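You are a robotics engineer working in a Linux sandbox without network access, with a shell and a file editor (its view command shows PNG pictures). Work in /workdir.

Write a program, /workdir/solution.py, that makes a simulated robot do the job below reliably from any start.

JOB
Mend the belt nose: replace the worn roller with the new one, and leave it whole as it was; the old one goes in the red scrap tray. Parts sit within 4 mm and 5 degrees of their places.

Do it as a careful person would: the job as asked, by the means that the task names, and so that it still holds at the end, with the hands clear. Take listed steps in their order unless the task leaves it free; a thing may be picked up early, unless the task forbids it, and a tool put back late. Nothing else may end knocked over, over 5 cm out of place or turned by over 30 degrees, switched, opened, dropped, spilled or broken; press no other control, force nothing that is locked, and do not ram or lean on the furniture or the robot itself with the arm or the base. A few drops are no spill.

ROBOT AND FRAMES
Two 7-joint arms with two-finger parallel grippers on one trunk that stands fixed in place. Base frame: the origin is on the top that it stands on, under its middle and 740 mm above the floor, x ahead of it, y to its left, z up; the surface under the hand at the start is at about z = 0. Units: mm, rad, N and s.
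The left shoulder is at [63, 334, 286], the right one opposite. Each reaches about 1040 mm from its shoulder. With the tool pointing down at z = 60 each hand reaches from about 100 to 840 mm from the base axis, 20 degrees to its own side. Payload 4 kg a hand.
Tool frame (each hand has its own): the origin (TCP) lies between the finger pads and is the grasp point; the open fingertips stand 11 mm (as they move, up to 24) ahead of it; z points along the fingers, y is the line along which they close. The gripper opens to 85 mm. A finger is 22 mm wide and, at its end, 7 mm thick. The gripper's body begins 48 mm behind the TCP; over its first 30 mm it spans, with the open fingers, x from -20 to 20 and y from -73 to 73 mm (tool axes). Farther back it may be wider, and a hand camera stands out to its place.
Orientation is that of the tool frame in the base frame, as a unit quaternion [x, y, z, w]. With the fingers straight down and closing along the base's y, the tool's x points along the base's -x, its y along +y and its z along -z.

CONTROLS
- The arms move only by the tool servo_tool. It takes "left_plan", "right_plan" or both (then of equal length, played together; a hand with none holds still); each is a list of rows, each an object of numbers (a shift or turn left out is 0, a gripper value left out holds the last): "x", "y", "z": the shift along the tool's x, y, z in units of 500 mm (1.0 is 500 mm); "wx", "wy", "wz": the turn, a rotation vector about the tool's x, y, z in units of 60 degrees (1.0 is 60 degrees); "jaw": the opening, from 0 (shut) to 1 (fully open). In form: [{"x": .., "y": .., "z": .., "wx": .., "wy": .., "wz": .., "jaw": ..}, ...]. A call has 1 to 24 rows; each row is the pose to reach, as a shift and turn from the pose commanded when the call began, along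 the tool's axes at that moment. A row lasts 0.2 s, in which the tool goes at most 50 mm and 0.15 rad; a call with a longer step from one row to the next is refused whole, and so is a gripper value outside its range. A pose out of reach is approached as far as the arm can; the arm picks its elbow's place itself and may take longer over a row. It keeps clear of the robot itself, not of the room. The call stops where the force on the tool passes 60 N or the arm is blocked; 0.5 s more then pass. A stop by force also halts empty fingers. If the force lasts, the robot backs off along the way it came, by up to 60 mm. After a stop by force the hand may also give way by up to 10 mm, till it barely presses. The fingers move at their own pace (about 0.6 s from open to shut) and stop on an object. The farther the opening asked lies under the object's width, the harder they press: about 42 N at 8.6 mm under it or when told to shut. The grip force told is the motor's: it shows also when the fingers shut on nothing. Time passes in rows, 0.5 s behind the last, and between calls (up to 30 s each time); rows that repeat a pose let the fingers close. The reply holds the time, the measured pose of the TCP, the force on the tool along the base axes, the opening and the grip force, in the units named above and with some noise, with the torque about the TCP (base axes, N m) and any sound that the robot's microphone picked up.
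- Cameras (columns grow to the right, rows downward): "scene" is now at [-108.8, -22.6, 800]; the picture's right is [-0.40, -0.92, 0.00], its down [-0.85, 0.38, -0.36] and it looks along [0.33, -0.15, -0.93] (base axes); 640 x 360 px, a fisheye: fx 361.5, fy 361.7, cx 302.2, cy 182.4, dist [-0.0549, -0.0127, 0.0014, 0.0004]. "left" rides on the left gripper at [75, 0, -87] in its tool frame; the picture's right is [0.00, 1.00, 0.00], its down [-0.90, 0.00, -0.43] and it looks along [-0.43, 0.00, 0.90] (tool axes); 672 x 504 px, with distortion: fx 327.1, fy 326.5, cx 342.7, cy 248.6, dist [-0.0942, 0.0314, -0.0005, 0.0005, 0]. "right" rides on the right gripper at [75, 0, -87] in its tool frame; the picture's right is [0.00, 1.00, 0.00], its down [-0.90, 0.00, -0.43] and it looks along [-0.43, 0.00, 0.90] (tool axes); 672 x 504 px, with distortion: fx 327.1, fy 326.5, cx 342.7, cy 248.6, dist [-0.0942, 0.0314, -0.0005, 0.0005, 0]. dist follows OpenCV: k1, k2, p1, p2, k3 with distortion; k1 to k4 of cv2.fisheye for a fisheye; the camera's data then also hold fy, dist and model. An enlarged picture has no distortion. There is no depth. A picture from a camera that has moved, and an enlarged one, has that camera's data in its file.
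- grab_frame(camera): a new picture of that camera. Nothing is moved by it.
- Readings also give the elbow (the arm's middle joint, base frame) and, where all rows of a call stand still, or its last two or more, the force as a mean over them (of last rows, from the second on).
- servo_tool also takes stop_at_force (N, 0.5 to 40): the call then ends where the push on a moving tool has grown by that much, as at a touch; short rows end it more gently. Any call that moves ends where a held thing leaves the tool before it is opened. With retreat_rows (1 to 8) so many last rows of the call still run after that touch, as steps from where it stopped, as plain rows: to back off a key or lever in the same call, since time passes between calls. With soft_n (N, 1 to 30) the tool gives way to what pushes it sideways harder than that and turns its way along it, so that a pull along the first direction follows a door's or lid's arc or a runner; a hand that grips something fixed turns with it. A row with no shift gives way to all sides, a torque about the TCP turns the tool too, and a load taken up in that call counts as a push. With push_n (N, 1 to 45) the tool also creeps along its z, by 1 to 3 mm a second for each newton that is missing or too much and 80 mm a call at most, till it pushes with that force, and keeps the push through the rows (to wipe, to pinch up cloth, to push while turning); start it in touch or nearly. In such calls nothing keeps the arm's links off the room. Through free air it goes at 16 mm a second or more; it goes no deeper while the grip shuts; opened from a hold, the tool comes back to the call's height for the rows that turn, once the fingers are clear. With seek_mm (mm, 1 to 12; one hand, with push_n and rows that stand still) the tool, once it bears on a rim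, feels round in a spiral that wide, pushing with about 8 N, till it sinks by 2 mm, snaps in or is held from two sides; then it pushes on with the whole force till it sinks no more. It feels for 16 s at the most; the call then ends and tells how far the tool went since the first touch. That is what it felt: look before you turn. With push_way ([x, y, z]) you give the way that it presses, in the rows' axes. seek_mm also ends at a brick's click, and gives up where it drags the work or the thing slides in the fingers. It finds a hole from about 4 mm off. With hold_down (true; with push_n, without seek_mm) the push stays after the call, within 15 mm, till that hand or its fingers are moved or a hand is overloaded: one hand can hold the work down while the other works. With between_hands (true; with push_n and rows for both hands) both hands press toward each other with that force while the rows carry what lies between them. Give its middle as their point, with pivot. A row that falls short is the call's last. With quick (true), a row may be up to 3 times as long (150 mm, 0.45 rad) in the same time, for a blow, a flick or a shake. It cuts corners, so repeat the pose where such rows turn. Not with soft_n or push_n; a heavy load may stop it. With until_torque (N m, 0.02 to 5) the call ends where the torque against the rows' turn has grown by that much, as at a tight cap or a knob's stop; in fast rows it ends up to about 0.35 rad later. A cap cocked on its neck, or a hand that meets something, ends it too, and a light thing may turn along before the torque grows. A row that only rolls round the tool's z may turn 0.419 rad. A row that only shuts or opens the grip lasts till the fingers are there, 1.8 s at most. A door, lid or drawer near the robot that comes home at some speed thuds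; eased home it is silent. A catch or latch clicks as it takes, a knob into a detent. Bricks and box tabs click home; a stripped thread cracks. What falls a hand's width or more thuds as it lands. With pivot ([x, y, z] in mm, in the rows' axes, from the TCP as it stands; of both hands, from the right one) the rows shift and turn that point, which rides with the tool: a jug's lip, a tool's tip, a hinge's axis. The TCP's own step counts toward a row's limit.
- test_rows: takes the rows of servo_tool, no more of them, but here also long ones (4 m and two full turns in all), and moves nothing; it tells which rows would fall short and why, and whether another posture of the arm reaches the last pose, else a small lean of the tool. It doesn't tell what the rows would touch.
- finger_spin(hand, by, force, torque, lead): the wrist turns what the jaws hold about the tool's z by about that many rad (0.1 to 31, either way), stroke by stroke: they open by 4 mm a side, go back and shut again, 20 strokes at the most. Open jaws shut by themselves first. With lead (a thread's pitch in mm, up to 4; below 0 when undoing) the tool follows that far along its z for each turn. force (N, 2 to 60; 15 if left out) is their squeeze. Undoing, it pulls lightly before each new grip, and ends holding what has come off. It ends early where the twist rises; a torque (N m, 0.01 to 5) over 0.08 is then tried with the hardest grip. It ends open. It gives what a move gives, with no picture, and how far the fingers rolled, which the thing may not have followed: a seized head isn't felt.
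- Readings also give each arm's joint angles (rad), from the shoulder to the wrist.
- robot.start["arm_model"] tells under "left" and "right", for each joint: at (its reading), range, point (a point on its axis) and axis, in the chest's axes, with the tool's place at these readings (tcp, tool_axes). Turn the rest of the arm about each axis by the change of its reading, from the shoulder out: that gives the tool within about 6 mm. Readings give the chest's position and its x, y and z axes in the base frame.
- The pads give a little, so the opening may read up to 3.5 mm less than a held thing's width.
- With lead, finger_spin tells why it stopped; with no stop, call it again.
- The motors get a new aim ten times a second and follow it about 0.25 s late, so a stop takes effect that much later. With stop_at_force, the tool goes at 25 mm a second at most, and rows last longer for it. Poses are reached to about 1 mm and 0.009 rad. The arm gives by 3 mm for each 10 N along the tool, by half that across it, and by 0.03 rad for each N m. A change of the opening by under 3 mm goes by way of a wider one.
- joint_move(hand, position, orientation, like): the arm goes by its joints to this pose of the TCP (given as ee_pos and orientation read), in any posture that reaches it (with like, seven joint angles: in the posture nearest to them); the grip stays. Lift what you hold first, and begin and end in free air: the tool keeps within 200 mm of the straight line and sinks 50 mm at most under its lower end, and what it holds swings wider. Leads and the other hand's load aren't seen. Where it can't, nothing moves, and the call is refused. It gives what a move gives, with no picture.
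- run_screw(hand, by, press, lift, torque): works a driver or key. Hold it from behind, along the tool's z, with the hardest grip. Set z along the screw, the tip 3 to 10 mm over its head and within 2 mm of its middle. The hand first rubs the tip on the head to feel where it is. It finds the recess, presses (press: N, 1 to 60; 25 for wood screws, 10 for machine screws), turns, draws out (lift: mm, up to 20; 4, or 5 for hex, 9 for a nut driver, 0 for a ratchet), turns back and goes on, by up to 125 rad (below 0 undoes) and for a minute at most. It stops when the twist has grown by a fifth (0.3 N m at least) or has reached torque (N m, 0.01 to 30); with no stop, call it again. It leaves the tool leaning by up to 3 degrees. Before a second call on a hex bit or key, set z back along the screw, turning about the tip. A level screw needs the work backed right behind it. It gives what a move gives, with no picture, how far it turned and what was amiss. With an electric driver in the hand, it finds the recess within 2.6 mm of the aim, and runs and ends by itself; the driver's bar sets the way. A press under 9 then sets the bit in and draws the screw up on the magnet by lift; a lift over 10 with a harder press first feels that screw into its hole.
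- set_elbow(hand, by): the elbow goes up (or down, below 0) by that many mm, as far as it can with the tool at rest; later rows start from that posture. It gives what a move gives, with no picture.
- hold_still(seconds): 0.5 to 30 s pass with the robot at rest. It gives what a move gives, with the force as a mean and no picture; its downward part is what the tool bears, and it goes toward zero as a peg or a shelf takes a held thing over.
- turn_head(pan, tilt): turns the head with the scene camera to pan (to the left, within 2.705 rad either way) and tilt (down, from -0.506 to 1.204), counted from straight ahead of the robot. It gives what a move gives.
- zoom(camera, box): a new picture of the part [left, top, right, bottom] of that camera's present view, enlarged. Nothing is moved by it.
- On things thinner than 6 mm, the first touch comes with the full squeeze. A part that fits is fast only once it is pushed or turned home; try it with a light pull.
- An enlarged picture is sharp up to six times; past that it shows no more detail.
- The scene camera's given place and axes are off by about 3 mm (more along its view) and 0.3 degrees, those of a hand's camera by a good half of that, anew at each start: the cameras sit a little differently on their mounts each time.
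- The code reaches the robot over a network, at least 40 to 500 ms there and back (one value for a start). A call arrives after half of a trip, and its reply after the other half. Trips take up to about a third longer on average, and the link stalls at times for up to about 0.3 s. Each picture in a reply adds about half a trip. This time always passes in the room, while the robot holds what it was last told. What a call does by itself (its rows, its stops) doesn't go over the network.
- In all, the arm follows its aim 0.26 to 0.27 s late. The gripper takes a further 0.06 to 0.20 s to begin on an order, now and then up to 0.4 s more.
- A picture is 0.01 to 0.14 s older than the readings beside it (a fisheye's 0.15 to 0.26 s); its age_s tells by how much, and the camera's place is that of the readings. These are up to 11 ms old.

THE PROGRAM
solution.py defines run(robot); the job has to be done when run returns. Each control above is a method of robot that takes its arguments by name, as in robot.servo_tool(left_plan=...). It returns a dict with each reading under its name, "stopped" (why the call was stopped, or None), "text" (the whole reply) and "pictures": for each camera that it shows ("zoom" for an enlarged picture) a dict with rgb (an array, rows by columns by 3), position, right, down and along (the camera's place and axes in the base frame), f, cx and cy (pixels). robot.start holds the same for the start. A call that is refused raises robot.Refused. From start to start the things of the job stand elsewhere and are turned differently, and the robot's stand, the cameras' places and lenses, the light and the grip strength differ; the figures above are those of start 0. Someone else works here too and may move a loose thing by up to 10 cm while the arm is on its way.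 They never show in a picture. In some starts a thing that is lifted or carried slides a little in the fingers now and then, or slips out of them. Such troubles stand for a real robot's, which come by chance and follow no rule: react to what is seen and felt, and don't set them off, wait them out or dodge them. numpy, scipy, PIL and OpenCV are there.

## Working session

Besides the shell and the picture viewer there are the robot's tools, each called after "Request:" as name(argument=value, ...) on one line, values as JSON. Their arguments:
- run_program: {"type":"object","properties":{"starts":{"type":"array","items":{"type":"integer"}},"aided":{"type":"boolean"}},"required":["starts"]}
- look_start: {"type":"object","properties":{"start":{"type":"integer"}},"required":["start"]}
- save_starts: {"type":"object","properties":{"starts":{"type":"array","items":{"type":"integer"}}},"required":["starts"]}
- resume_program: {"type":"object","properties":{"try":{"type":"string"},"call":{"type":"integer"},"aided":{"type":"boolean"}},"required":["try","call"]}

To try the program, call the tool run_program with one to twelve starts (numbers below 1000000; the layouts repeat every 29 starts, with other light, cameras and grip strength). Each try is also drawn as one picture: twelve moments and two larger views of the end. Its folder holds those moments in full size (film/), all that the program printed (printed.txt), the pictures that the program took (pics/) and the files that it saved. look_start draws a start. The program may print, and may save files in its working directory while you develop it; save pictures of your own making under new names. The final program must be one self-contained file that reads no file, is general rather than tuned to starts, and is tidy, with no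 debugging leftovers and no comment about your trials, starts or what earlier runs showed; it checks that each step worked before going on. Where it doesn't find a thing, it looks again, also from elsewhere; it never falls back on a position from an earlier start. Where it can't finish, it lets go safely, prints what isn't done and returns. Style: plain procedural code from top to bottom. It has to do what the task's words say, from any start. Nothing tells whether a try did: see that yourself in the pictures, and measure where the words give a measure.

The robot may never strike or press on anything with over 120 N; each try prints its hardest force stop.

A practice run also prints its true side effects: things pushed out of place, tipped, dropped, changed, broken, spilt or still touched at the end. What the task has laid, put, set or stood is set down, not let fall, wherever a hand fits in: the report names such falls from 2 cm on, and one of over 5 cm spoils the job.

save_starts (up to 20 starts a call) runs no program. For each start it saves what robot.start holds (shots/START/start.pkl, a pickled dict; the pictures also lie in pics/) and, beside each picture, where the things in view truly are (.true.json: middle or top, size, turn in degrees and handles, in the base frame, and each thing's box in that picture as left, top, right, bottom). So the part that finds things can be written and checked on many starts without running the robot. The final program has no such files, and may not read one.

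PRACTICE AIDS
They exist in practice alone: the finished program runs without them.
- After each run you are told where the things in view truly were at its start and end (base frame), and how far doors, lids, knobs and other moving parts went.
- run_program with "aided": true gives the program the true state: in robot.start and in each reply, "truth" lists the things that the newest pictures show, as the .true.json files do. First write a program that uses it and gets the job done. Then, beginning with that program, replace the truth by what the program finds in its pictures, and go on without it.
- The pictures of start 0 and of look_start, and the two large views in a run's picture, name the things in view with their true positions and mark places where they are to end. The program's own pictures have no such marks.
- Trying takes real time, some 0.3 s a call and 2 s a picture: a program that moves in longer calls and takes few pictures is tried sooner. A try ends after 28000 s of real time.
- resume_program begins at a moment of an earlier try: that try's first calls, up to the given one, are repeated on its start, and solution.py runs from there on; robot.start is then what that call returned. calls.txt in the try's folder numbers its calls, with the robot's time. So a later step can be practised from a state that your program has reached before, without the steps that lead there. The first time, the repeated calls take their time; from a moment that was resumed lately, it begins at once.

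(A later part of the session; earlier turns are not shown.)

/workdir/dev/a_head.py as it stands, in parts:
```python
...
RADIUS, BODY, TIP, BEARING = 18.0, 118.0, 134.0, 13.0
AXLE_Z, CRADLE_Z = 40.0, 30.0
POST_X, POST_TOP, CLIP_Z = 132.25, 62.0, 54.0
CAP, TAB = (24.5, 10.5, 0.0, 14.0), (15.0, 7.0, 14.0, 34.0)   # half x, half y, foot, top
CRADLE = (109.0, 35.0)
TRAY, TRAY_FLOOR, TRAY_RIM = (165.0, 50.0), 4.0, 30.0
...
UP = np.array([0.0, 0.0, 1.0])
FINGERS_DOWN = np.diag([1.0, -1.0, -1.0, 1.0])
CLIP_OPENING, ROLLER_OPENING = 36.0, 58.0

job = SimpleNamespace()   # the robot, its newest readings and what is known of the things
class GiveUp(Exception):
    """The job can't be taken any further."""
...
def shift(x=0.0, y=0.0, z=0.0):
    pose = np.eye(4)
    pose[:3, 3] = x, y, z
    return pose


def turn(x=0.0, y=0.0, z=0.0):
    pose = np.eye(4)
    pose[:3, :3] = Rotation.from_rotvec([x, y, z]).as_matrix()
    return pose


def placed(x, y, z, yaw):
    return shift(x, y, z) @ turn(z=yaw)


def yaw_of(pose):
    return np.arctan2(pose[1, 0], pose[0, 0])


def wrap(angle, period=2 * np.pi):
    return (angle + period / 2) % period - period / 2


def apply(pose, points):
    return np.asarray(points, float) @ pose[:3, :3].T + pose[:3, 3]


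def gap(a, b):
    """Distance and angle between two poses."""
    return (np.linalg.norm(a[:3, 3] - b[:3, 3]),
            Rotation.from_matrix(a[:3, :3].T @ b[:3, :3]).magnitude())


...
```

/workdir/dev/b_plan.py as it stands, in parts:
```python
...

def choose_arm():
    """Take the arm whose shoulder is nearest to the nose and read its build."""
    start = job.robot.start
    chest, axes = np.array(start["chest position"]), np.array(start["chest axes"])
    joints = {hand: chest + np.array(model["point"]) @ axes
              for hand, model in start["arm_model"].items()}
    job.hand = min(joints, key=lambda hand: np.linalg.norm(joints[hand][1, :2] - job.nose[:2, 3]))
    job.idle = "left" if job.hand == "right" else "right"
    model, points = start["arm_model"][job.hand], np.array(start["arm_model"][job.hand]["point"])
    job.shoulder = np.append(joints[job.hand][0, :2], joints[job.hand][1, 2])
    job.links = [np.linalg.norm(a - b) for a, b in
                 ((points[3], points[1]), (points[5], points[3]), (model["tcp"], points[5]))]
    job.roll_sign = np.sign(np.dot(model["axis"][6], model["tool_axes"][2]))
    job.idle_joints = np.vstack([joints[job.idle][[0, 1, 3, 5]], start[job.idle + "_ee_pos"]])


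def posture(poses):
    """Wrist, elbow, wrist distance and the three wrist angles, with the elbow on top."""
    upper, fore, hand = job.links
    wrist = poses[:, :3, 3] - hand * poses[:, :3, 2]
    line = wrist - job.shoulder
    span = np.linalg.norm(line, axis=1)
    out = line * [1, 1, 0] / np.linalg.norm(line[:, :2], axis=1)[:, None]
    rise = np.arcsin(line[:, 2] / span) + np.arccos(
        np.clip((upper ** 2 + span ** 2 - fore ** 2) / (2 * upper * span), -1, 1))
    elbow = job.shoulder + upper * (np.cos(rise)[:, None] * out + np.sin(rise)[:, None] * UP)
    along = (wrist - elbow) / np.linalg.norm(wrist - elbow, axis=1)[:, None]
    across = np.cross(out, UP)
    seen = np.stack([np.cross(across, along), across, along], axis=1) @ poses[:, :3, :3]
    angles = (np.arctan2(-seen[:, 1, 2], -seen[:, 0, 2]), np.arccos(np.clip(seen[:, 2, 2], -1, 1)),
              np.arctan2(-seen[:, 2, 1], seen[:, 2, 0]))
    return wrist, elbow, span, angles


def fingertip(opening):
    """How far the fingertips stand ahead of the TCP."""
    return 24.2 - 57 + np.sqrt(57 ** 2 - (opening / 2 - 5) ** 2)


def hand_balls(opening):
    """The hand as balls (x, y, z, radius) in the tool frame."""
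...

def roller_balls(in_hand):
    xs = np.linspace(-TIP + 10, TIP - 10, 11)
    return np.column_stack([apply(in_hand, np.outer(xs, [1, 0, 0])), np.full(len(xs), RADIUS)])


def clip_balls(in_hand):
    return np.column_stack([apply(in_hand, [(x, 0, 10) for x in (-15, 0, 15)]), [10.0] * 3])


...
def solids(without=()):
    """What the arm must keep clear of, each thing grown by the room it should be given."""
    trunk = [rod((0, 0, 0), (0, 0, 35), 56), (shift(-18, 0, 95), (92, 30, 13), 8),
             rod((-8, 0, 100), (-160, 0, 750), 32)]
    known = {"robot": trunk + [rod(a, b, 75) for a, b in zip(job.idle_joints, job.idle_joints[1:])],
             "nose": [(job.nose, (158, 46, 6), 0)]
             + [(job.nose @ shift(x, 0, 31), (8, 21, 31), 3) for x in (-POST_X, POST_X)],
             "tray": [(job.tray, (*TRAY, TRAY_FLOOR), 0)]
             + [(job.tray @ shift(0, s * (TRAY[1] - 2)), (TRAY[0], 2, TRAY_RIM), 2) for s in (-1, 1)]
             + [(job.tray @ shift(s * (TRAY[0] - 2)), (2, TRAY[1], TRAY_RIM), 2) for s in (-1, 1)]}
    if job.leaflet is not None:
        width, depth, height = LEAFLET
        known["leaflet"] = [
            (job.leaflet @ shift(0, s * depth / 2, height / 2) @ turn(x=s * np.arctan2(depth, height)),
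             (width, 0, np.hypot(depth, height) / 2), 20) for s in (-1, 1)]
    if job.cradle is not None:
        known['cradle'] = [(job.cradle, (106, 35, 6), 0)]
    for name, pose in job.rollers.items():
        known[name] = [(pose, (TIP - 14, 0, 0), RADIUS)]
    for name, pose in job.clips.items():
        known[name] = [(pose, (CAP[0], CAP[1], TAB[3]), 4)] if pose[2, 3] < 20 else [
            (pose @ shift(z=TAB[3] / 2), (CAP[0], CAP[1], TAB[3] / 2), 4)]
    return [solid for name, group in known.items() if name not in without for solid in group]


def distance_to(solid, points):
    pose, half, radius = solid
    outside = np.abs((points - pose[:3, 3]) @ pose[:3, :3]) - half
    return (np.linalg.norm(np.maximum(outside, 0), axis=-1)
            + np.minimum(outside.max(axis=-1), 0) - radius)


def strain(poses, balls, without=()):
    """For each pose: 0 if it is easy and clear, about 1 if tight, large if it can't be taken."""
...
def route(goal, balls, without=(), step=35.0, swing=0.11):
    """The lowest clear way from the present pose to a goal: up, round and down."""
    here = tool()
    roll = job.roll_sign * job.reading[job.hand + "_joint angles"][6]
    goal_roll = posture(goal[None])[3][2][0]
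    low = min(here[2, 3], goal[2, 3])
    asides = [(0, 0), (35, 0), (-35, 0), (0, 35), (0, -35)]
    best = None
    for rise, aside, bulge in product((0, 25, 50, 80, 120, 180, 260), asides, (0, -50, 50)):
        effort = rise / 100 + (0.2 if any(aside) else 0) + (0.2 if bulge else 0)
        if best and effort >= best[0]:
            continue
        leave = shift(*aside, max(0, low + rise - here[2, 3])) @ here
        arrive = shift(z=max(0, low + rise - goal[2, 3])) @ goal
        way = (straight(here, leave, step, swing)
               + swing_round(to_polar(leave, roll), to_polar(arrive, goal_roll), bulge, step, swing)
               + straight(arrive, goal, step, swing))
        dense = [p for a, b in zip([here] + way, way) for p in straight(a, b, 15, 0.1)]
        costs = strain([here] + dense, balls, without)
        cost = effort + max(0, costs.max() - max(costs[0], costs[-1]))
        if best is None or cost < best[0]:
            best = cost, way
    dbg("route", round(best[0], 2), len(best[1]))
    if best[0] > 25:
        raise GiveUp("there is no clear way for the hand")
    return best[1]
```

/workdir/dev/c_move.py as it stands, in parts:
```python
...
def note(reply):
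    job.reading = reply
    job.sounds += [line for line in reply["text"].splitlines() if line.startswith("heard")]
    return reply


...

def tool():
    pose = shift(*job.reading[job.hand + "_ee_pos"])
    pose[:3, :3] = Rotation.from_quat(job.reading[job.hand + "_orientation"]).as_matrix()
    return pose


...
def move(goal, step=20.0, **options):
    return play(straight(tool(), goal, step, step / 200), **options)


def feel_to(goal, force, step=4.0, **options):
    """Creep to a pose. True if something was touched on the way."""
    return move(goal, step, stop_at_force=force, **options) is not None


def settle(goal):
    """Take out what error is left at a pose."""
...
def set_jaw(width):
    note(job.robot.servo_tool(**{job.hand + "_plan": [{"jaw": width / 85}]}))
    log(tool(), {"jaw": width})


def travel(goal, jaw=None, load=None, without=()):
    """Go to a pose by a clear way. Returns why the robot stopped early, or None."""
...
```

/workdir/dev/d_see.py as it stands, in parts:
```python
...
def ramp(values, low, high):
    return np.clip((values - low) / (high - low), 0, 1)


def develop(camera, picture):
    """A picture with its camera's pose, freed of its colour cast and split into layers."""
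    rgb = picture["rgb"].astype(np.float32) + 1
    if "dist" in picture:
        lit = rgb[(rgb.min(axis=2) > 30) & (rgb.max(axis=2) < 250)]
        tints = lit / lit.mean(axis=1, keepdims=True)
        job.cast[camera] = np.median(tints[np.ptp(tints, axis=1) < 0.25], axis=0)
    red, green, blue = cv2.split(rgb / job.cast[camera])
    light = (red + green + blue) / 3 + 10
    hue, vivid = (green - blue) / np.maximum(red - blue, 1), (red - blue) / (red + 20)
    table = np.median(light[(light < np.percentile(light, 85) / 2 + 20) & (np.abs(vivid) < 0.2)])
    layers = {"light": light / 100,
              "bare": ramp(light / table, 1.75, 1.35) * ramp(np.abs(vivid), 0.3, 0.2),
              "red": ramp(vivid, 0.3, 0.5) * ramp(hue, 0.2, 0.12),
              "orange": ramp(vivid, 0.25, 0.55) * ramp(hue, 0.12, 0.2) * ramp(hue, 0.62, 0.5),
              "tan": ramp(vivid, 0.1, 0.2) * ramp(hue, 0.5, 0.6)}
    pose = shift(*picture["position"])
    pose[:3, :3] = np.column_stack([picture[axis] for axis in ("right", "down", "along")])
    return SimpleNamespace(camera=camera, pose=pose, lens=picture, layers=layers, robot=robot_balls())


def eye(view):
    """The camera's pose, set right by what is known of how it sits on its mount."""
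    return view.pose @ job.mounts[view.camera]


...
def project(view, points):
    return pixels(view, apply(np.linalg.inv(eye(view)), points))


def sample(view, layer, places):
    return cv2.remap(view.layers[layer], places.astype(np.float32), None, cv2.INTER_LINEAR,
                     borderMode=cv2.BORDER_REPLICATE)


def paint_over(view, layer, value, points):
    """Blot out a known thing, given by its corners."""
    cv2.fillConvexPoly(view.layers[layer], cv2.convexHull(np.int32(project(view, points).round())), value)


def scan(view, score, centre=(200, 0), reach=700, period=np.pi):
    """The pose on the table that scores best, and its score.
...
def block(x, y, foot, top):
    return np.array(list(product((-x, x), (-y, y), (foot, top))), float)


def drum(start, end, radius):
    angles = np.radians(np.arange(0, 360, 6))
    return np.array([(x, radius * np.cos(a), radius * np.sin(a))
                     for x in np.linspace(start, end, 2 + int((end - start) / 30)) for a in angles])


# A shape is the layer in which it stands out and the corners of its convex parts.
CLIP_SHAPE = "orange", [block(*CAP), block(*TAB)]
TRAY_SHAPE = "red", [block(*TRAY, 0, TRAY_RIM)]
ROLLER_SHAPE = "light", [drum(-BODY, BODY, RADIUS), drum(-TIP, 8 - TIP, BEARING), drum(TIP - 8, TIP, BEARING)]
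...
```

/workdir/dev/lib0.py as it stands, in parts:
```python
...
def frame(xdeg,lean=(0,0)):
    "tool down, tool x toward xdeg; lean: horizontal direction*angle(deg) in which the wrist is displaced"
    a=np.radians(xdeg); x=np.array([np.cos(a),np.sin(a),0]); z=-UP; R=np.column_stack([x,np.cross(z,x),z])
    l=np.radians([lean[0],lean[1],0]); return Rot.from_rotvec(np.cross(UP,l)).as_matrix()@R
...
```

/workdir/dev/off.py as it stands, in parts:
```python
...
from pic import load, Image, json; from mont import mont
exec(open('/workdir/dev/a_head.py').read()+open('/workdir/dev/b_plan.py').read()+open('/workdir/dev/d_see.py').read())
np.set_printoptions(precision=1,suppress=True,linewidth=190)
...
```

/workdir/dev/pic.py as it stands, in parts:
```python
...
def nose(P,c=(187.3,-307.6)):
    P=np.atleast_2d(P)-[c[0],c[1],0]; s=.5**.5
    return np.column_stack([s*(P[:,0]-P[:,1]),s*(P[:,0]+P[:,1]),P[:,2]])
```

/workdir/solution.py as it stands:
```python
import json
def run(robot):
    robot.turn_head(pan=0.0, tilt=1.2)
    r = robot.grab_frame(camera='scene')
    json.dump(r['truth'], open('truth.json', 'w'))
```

View /tmp/m1.png

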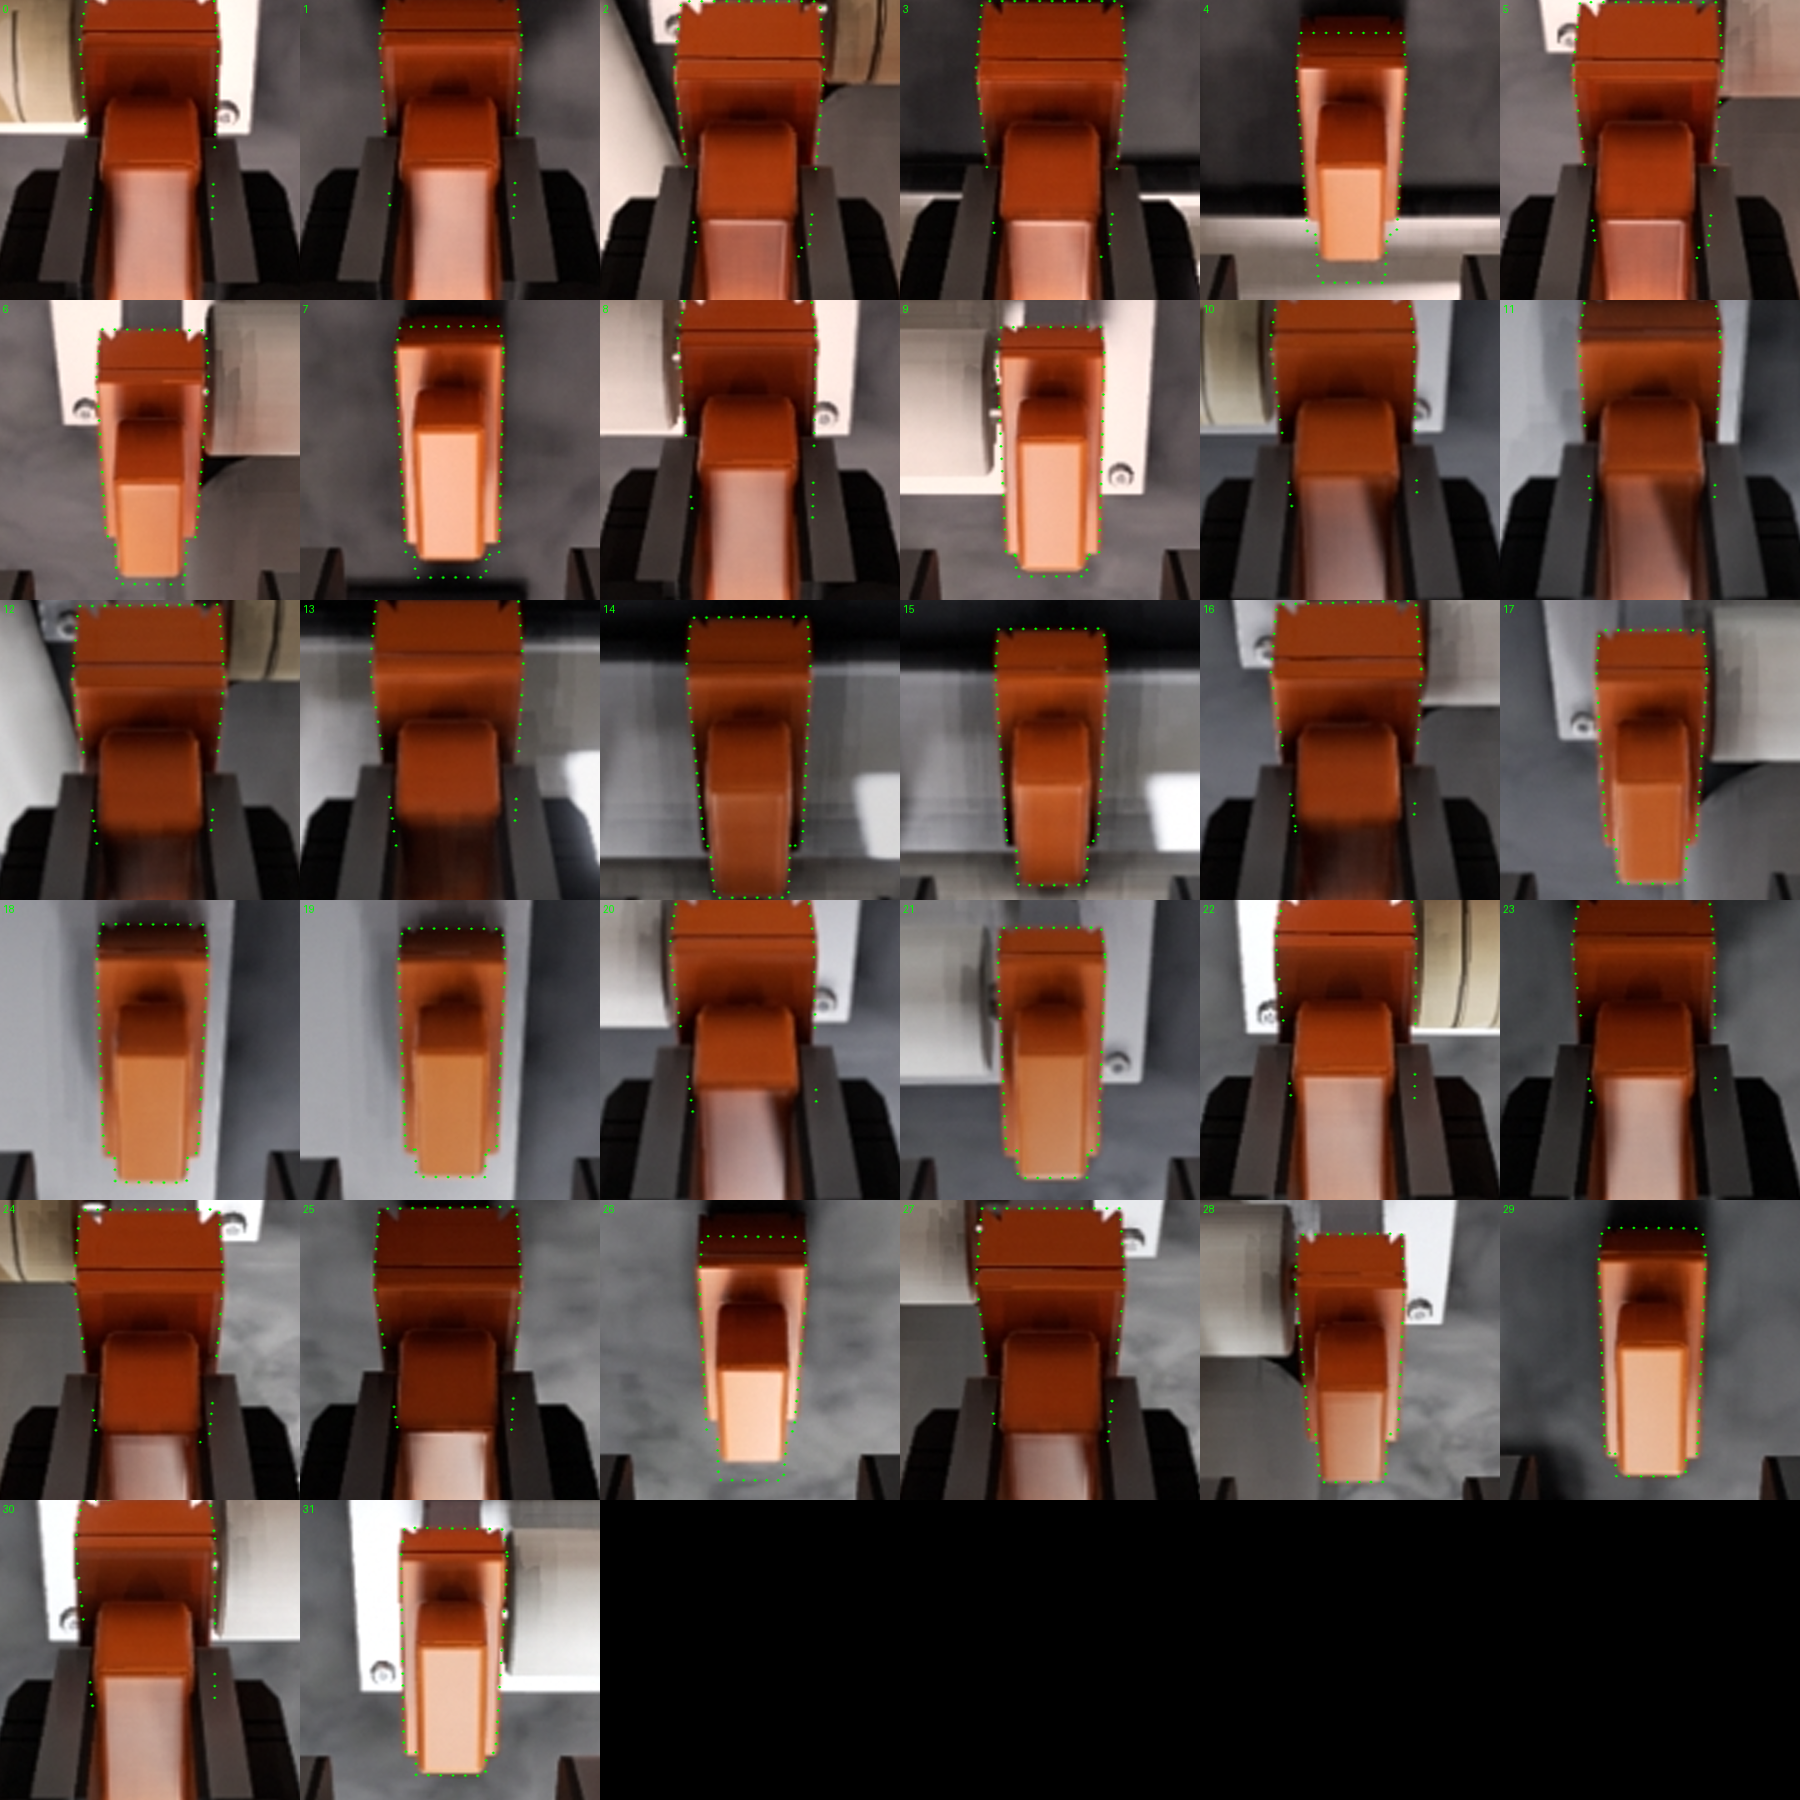

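```bash
cd /workdir && python3 - <<'E'
import re
s=open('dev/b_plan.py').read()
s=s.replace('''    if job.cradle is not None:
        known['cradle'] = [(job.cradle, (106, 35, 6), 0)]
    for name, pose in job.rollers.items():
        known[name] = [(pose, (TIP - 14, 0, 0), RADIUS)]
    for name, pose in job.clips.items():
        known[name] = [(pose, (CAP[0], CAP[1], TAB[3]), 4)] if pose[2, 3] < 20 else [
            (pose @ shift(z=TAB[3] / 2), (CAP[0], CAP[1], TAB[3] / 2), 4)]
''','''    known["cradle"] = [(job.cradle, (*CRADLE, 6), 0)] + [(job.cradle @ shift(x), (7, 22, 23), 2) for x in (-75, 75)]
    for name, pose in job.places.items():
        known[name] = [(pose, (TIP - 14, 0, 0), RADIUS) if name in ROLLERS
                       else (pose @ shift(z=TAB[3] / 2), (CAP[0], CAP[1], TAB[3] / 2), 4)]
''')
s=s.replace('''        cost = effort + max(0, costs.max() - max(costs[0], costs[-1]))
''','''        cost = effort + max(0, costs.max() - max(costs[0], costs[-1])) + min(costs.mean(), 10)
''')
s=s.replace('''def roller_balls(in_hand):
    xs = np.linspace(-TIP + 10, TIP - 10, 11)
    return np.column_stack([apply(in_hand, np.outer(xs, [1, 0, 0])), np.full(len(xs), RADIUS)])


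def clip_balls(in_hand):
    return np.column_stack([apply(in_hand, [(x, 0, 10) for x in (-15, 0, 15)]), [10.0] * 3])
''','''def carried(pose, balls):
    return np.column_stack([apply(pose, balls[:, :3]), balls[:, 3]])


def part_balls(name):
    """A roller or a clip as balls in its own frame."""
    return np.array([(x, 0, 0, RADIUS) for x in np.linspace(10 - TIP, TIP - 10, 11)] if name in ROLLERS
                    else [(x, 0, 10, 10) for x in (-15, 0, 15)], float)


def robot_balls():
    """Both arms and hands, as they stand now, as balls in the base frame."""
    balls = []
    for hand, shoulder in job.shoulders.items():
        joints = np.array([shoulder * [1, 1, 0], shoulder, job.reading[hand + "_elbow"],
                           apply(tool(hand), [0, 0, -job.links[2]])])
        balls += [[*point, 48] for a, b in zip(joints, joints[1:]) for point in np.linspace(a, b, 12)]
        balls += list(carried(tool(hand), hand_balls(job.reading[hand + "_gripper_width"])))
    return np.array(balls)
''')
a=s.index('def choose_arm'); b=s.index('def posture')
s=s[:a]+'''def read_build():
    """The arms' shoulders and link lengths, and where the hand cameras ride."""
    start = job.robot.start
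    chest, axes = np.array(start["chest position"]), np.array(start["chest axes"])
    job.shoulders, job.roll_signs = {}, {}
    for hand, model in start["arm_model"].items():
        joints = chest + np.array([*model["point"], model["tcp"]]) @ axes
        job.shoulders[hand] = np.append(joints[0, :2], joints[1, 2])
        job.links = np.linalg.norm(np.diff(joints[1::2], axis=0), axis=1)
        job.roll_signs[hand] = np.sign(np.dot(model["axis"][6], model["tool_axes"][2]))


def choose_arm():
    """Take the arm whose shoulder is nearest to the nose; the other one stays as it is."""
    job.hand, idle = sorted(job.shoulders, key=lambda hand: np.linalg.norm(job.shoulders[hand] - job.nose[:3, 3]))
    job.shoulder = job.shoulders[job.hand]
    job.idle_joints = np.array([job.shoulders[idle] * [1, 1, 0], job.shoulders[idle], job.reading[idle + "_elbow"],
                                apply(tool(idle), [0, 0, -job.links[2]]), tool(idle)[:3, 3]])


'''+s[b:]
s=s.replace('job.roll_sign *','job.roll_signs[job.hand] *')
open('dev/b_plan.py','w').write(s)
s=open('dev/c_move.py').read()
s=s.replace('''def tool():
    pose = shift(*job.reading[job.hand + "_ee_pos"])
    pose[:3, :3] = Rotation.from_quat(job.reading[job.hand + "_orientation"]).as_matrix()
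''','''def tool(hand=None):
    hand = hand or job.hand
    pose = shift(*job.reading[hand + "_ee_pos"])
    pose[:3, :3] = Rotation.from_quat(job.reading[hand + "_orientation"]).as_matrix()
''')
open('dev/c_move.py','w').write(s)
s=open('dev/a_head.py').read()
s=s.replace('''CLIP_OPENING, ROLLER_OPENING = 36.0, 58.0
''','''HALF_TURN = np.diag([-1.0, -1.0, 1.0, 1.0])
ROLLERS = WORN, NEW = "worn roller", "new roller"
CLIPS = "far clip", "near clip"
CLIP_OPENING, ROLLER_OPENING = 36.0, 54.0
''')
open('dev/a_head.py','w').write(s)
s=open('dev/d_see.py').read()
s=s.replace('''              "red": ramp''','''              "warm": ramp((red - green) / (red + 20), 0.04, 0.3),
              "red": ramp''').replace('CLIP_SHAPE = "orange"','CLIP_SHAPE = "warm"')
s=s.replace('''def sample(view''','''def look(camera):
    """A new picture of a camera's whole view."""
    job.views[camera] = develop(camera, note(job.robot.grab_frame(camera=camera))["pictures"][camera])
    return job.views[camera]


def close_up(camera, points):
    """An enlarged picture of the place of these points, or None if the camera doesn't face it."""
    view = SimpleNamespace(**vars(job.views[camera]))
    if camera != "scene":
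        view.pose = tool(camera) @ job.seats[camera]
    spots, size = project(view, points), np.array(view.layers["light"].shape[::-1])
    half = max(np.ptp(spots, axis=0).max() / 2 * 1.3 + 8, 54)
    middle = (spots.min(axis=0) + spots.max(axis=0)) / 2
    low, high = np.maximum(middle - half, 0), np.minimum(middle + half, size)
    if (high - low < half).any():
        return None
    box = [int(side) for side in (*low, *high)]
    return develop(camera, note(job.robot.zoom(camera=camera, box=box))["pictures"]["zoom"])


def sample(view''')
open('dev/d_see.py','w').write(s)
E
cat > dev/dbg.py <<'E'
import pickle
np.set_printoptions(precision=1, suppress=True, linewidth=170)
DBG = SimpleNamespace(n=0, last={}, keep=True)
def dbg(*a):
    with open('log.txt', 'a') as f: print("  #", *a, file=f)
def changes():
    out = []
    for t in job.reading.get('truth', []):
        if 'centre' not in t: continue
        c = np.array(t['centre']); loc = apply(np.linalg.inv(tool()), c) if hasattr(job, 'hand') else c
        if np.linalg.norm(loc) < 60 and job.reading[job.hand + '_grip_force'] > 5: out.append(f"[{t['name'][:4]} in hand {loc} tilt {t['tilt']}]")
        elif not any(n == t['name'] and np.linalg.norm(c - p) < 2.5 for n, p in DBG.last.get('seen', [])):
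            out.append(f"[{t['name'][:4]} {c} {t['yaw']} {t['tilt']}]"); DBG.last.setdefault('seen', []).append((t['name'], c))
    return ' '.join(out)
def log(goal, options):
    r, h = job.reading, job.hand
    d, a = gap(tool(), goal)
    with open('log.txt', 'a') as f:
        print(f"t={r['time']}", np.array(r[h + '_ee_pos']), f"e={d:.1f}/{a:.3f}", 'F', np.array(r[h + '_force']), 'w', r[h + '_gripper_width'], r[h + '_grip_force'],
          options or '', [l for l in r['text'].split('\n') if l.startswith('heard')] or '', r['stopped'] or '', changes(), file=f)
def keep(tag, views, **more):
    DBG.n += 1
    small = lambda v: dict(camera=v.camera, lens={**v.lens, 'rgb': cv2.imencode('.png', v.lens['rgb'])[1]}, robot=v.robot, cast=job.cast[v.camera])
    pickle.dump(dict(tag=tag, views=[small(v) for v in views if v], truth=DBG.truth, tool=tool() if hasattr(job, 'hand') else None, time=job.reading['time'],
                     mounts=dict(job.mounts), **more), open(f'look{DBG.n:02d}_{tag.replace(" ", "_")}.pkl', 'wb'))
    dbg('keep', DBG.n, tag, changes())
DBG.truth = []
def track(reply):
    for t in reply.get('truth', []):
        if 'centre' not in t: continue
        same = [o for o in DBG.truth if o['name'] == t['name']]
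        if len(same) >= (2 if t['name'] == 'keeper clip' else 1):
            DBG.truth.remove(min(same, key=lambda o: np.linalg.norm(np.array(o['centre']) - t['centre'])))
        elif same and np.linalg.norm(np.array(same[0]['centre']) - t['centre']) < 5: DBG.truth.remove(same[0])
        DBG.truth.append(t)


E
sed -i 's/^    job.reading = reply/    job.reading = reply\n    track(reply)/' dev/c_move.py
cat > dev/e_grip.py <<'E'
# ---------------------------------------------------------------- choosing grips and spots

LEANS = np.radians(np.arange(-36, 37, 4))


def holds(name):
    """Ways to hold a part, as the tool's pose in the part's frame, and what each is worth avoiding."""
    if name in ROLLERS:
        return zip(*[(shift(x) @ FINGERS_DOWN @ turn(y=lean) @ shift(z=-depth),
                      (lean / 0.6) ** 2 + (depth / 12) ** 2 + (x / 9) ** 2)
                     for lean in LEANS for depth in (3, 7, 11, 15) for x in (0, -20, 20)])
    heights = TAB[2] + 2.5 + fingertip(2 * TAB[1]) * np.cos(LEANS) + 11 * np.abs(np.sin(LEANS))
    return zip(*[(flip @ shift((26 - height) * np.tan(lean), 0, height) @ FINGERS_DOWN @ turn(y=lean), (lean / 0.6) ** 2)
                 for lean, height in zip(LEANS, heights) for flip in (np.eye(4), HALF_TURN)])


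def likenesses(name):
    """Turns that leave a part looking the same, and what each is worth avoiding."""
    if name in CLIPS:
        return [np.eye(4), HALF_TURN], [0, 3]
    return zip(*[(flip @ turn(x=roll), (roll / 0.5) ** 2)
                 for roll in np.radians(np.arange(-24, 25, 4)) for flip in (np.eye(4), HALF_TURN)])


def open_width(name):
    return ROLLER_OPENING if name in ROLLERS else CLIP_OPENING


def reaches(name, pose, grips):
    """For each grip and likeness: the part's pose, the cost of holding it there, the wrist's roll."""
    turns, extra = (np.array(column) for column in likenesses(name))
    tools = (pose @ turns @ np.array(grips)[:, None]).reshape(-1, 4, 4)
    shut = hand_balls(2 * (RADIUS if name in ROLLERS else TAB[1]))
    balls = np.vstack([hand_balls(open_width(name)), shut[shut[:, 2] > 10]])
    return (pose @ turns, strain(tools, balls, (name,)).reshape(len(grips), -1) + extra,
            posture(tools)[3][2].reshape(len(grips), -1))


def plan_grip(name, goal):
    """The part's pose and the grip on it that suit both its place and its goal."""
    grips, extra = holds(name)
    (poses, here, roll_here), (_, there, roll_there) = (reaches(name, pose, grips) for pose in (job.places[name], goal))
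    cost = (np.array(extra)[:, None, None] + (here + (roll_here / 6) ** 2)[:, :, None] + there[:, None, :]
            + ((roll_here[:, :, None] - roll_there[:, None, :]) / 2.5) ** 2)
    grip, likeness, _ = np.unravel_index(np.argmin(cost), cost.shape)
    dbg('grip', name, 'hold', grips[grip][:3, 3], np.degrees(np.arcsin(grips[grip][0, 2])).round(), 'like', likeness, _, here[grip, likeness].round(2), there[grip, _].round(2), cost.min().round(2))
    return poses[likeness], grips[grip]


def plan_release(name, goal, grip):
    """The goal, turned the way that suits the grip."""
    poses, cost, roll = reaches(name, goal, [grip])
    return poses[np.argmin(cost + ((roll - posture(tool()[None])[3][2]) / 2.5) ** 2)]


def parking(name, grip):
    """A bare spot on the table near the part where the hand can stand it up."""
    here = job.places[name]
    grid = np.stack(np.meshgrid(*(here[k, 3] + np.arange(-400, 401, 5) for k in (0, 1)), [0]), axis=-1)[:, :, 0]
    bare = sample(job.survey, "bare", project(job.survey, grid)) > 0.5
    clear = cv2.distanceTransform(np.uint8(bare), cv2.DIST_L2, 3) * 5
    spots = grid[::4, ::4][clear[::4, ::4] > 40]
    room = np.min([distance_to(solid, spots + 10 * UP) for solid in solids((name,))], axis=0)
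    away = np.linalg.norm(spots - here[:3, 3], axis=1) / 100 + (np.maximum(0, 60 - room) / 10) ** 2
    options = [(placed(*spots[k], yaw_of(here) + spin), away[k] + abs(spin))
               for k in np.argsort(away)[:150] for spin in np.radians(np.arange(-60, 61, 20))]
    cost = strain([pose @ grip for pose, _ in options], hand_balls(CLIP_OPENING), (name,)) + [c for _, c in options]
    dbg('park', options[np.argmin(cost)][0][:3, 3], cost.min().round(2))
    return options[np.argmin(cost)][0]


E
cat > dev/t_job.py <<'E'
def true_of(name, near=None):
    ts = [t for t in DBG.truth if t['name'] == name]
    return min(ts, key=lambda t: 0 if near is None else np.linalg.norm(np.array(t['centre']) - near))

def true_pose(name, old=None):
    if name in ROLLERS:
        t = true_of(name); return placed(*t['centre'], np.radians(t['yaw']))
    t = true_of('keeper clip', old[:3, 3] + 17 * UP)
    return placed(*t['centre'][:2], t['centre'][2] - 17, yaw_of(old) + wrap(np.radians(t['yaw'] + 90) - yaw_of(old), np.pi))

def shots(tag, name, pose):
    pts = apply(pose, np.vstack((ROLLER_SHAPE if name in ROLLERS else CLIP_SHAPE)[1]))
    vs = [close_up('scene', pts), look(job.hand) if name in ROLLERS else close_up(job.hand, pts)]
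    keep(tag + ' ' + name, vs, guess=pose, name=name)

def take(name, goal):
    for i in range(3):
        pose, grip = plan_grip(name, goal)
        if name == NEW:
            travel(pose @ grip @ shift(z=-120), open_width(name)); shots('far', name, pose)
        travel(pose @ grip @ shift(z=-45), open_width(name))
        shots('pre', name, pose)
        look('scene')
        now = true_pose(name, pose); job.places[name] = now
        if gap(now, pose)[0] < 3: break
        dbg('MOVED', name, now[:3, 3] - pose[:3, 3])
    if feel_to(pose @ grip, 10, 8): raise GiveUp('touched')
    settle(pose @ grip)
    set_jaw(0)
    del job.places[name]
    move(shift(z=45 if name == WORN else 17) @ tool(), 6)
    shots('lift', name, tool() @ np.linalg.inv(grip))
    return grip

def bring(name, goal, grip, above):
    goal = plan_release(name, goal, grip)
    if travel(shift(z=above) @ goal @ grip, load=carried(np.linalg.inv(grip), part_balls(name))):
        hold = note(job.robot.hold_still(seconds=1.5)); keep('lost ' + name, [look('scene'), look(job.hand)]); raise GiveUp('lost')
    settle(shift(z=above) @ goal @ grip)
    shots('hover', name, tool() @ np.linalg.inv(grip))
    return goal

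def release(name, goal):
    set_jaw(open_width(name))
    move(tool() @ shift(z=-45))
    job.places[name] = goal
    shots('left', name, goal)

def run(robot):
    try: work(robot)
    except GiveUp as e: print('GIVEUP', e)

def work(robot):
    job.__dict__.clear()
    job.robot, job.reading, job.sounds = robot, robot.start, []
    job.cast, job.mounts = {}, {c: np.eye(4) for c in robot.start['pictures']}
    read_build()
    job.views = {c: develop(c, p) for c, p in robot.start['pictures'].items()}
    job.seats = {h: np.linalg.inv(tool(h)) @ job.views[h].pose for h in job.shoulders}
    note(robot.turn_head(pan=0.0, tilt=1.2))
    job.survey = v = look('scene')
    P = lambda t, z=None, d=0: placed(*t['centre'][:2], t['centre'][2] if z is None else z, np.radians(t['yaw'] + d))
    job.nose, job.tray, job.leaflet = P(true_of(WORN), 0), P(true_of('scrap tray'), 0, 90), P(true_of('leaflet'), 0)
    job.places = {n: true_pose(n) for n in ROLLERS}
    choose_arm()
    if np.dot(job.nose[:2, 0], job.nose[:2, 3] - job.shoulder[:2]) < 0:
        job.nose = job.nose @ HALF_TURN
    job.posts = {n: job.nose @ placed(x, 0, CLIP_Z, np.pi / 2) for n, x in zip(CLIPS, (POST_X, -POST_X))}
    job.places.update(job.posts)
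    keep('survey', [v, close_up('scene', apply(job.nose, block(150, 30, 50, 90))), close_up('scene', apply(job.places[NEW], block(134, 18, -18, 18)))], nose=job.nose)
    paint_over(v, 'bare', .5, apply(job.nose, block(158, 46, 0, 20))); paint_over(v, 'bare', .5, apply(job.places[NEW], drum(-TIP, TIP, 20)))
    job.cradle = job.places[NEW] @ shift(z=-30) if job.places[NEW][2, 3] > 25 else scan(v, like_cradle, job.places[NEW][:2, 3], 220)[0]
    pose, grip = plan_grip(WORN, job.places[WORN])
    travel(shift(z=60) @ pose @ grip @ shift(z=-90), ROLLER_OPENING)
    keep('over', [look(job.hand)] + [close_up(job.hand, apply(p, np.vstack(CLIP_SHAPE[1]))) for p in job.posts.values()] + [look('scene')], nose=job.nose)
    for name in CLIPS:
        grip = take(name, job.posts[name])
        job.places[name] = tool() @ np.linalg.inv(grip); spot = parking(name, grip); del job.places[name]
        spot = bring(name, spot, grip, 10)
        feel_to(shift(z=-8) @ spot @ grip, 3, 3)
        release(name, spot)
    grip = take(WORN, job.tray @ shift(z=TRAY_FLOOR + RADIUS))
    keep('tray', [look('scene')])
    bed = bring(WORN, P(true_of('scrap tray'), TRAY_FLOOR + RADIUS, 90), grip, 40)
    feel_to(shift(z=-6) @ bed @ grip, 4)
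    release(WORN, bed)
    seat = job.nose @ shift(z=AXLE_Z)
    grip = take(NEW, seat)
    seat = bring(NEW, seat, grip, 42)
    feel_to(shift(z=-3) @ seat @ grip, 10, 3)
    dbg('seated at', (np.linalg.inv(seat) @ tool() @ np.linalg.inv(grip))[:3, 3])
    release(NEW, seat)
    for name in reversed(CLIPS):
        grip = take(name, job.posts[name])
        post = bring(name, job.posts[name], grip, 13)
        feel_to(shift(z=-6) @ post @ grip, 14, 2)
        dbg('clip at', (np.linalg.inv(post) @ tool() @ np.linalg.inv(grip))[:3, 3])
        release(name, post)
    move(shift(z=100) @ tool())
    keep('end', [look('scene')])
E
cat > build.sh <<'E'
#!/bin/bash
cd /workdir; cat dev/a_head.py dev/dbg.py dev/b_plan.py dev/c_move.py dev/d_see.py dev/e_grip.py dev/${1:-f_job.py} > solution.py; python3 -m py_compile solution.py
E
chmod +x build.sh; ./build.sh t_job.py
```

```text
(no output)
```

Request:
run_program(starts=[61], aided=true)

```text
start 61: the program crashed; ended at 2 s after 2 calls; force stops 0; side effects: none; picture: runs/010_start61/film.png
truly, at the start (base frame, mm): new roller middle [9.0, -188.0, 18.0], turned 43.0 degrees; keeper clip middle [94.0, -214.0, 71.0], turned -45.0 degrees; keeper clip middle [281.0, -401.0, 71.0], turned -45.0 degrees; worn roller middle [187.0, -308.0, 40.0], turned -45.0 degrees; red scrap tray top [393.0, -491.0, 4.0], turned -45.0 degrees; scrap tray middle [393.0, -491.0, 15.0], turned -45.0 degrees; leaflet middle [286.0, -38.0, 133.0], turned -44.0 degrees
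truly, at the end (base frame, mm): new roller middle [9.0, -188.0, 18.0], turned 43.0 degrees; keeper clip middle [94.0, -214.0, 71.0], turned -45.0 degrees; keeper clip middle [281.0, -401.0, 71.0], turned -45.0 degrees; worn roller middle [187.0, -308.0, 40.0], turned -45.0 degrees; red scrap tray top [393.0, -491.0, 4.0], turned -45.0 degrees; scrap tray middle [393.0, -491.0, 15.0], turned -45.0 degrees; leaflet middle [286.0, -38.0, 133.0], turned -44.0 degrees
Traceback (most recent call last):
  File "solution.py", line 769, in run
    try: work(robot)
         ~~~~^^^^^^^
  File "solution.py", line 780, in work
    job.survey = v = look('scene')
                     ~~~~^^^^^^^^^
  File "solution.py", line 439, in look
    job.views[camera] = develop(camera, note(job.robot.grab_frame(camera=camera))["pictures"][camera])
                        ~~~~~~~^^^^^^^^^^^^^^^^^^^^^^^^^^^^^^^^^^^^^^^^^^^^^^^^^^^^^^^^^^^^^^^^^^^^^^^
  File "solution.py", line 410, in develop
    return SimpleNamespace(camera=camera, pose=pose, lens=picture, layers=layers, robot=robot_balls())
                                                                                        ~~~~~~~~~~~^^
  File "solution.py", line 191, in robot_balls
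    joints = np.array([shoulder * [1, 1, 0], shoulder, job.reading[hand + "_elbow"],
                                                       ~~~~~~~~~~~^^^^^^^^^^^^^^^^^
KeyError: 'left_elbow'
```

```bash
cd /workdir && sed -i 's/^    job.reading = reply/    job.reading = {**job.reading, **reply}/' dev/c_move.py && ./build.sh t_job.py
```

```text
(no output)
```

Request:
run_program(starts=[61], aided=true)

```text
start 61: the program ran to its end; ended at 167 s after 113 calls; force stops 0; side effects: none; picture: runs/011_start61/film.png
truly, at the start (base frame, mm): new roller middle [9.0, -188.0, 18.0], turned 43.0 degrees; keeper clip middle [94.0, -214.0, 71.0], turned -45.0 degrees; keeper clip middle [281.0, -401.0, 71.0], turned -45.0 degrees; worn roller middle [187.0, -308.0, 40.0], turned -45.0 degrees; red scrap tray top [393.0, -491.0, 4.0], turned -45.0 degrees; scrap tray middle [393.0, -491.0, 15.0], turned -45.0 degrees; leaflet middle [286.0, -38.0, 133.0], turned -44.0 degrees
truly, at the end (base frame, mm): new roller middle [184.0, -305.0, 59.0], turned -45.0 degrees; keeper clip middle [-87.0, 87.0, 17.0], turned -45.0 degrees; keeper clip middle [379.0, -339.0, 17.0], turned -45.0 degrees; worn roller middle [397.0, -495.0, 22.0], turned -135.0 degrees; red scrap tray top [393.0, -491.0, 4.0], turned -45.0 degrees; scrap tray middle [393.0, -491.0, 15.0], turned -45.0 degrees; leaflet middle [286.0, -38.0, 133.0], turned -44.0 degrees
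GIVEUP there is no clear way for the hand
```

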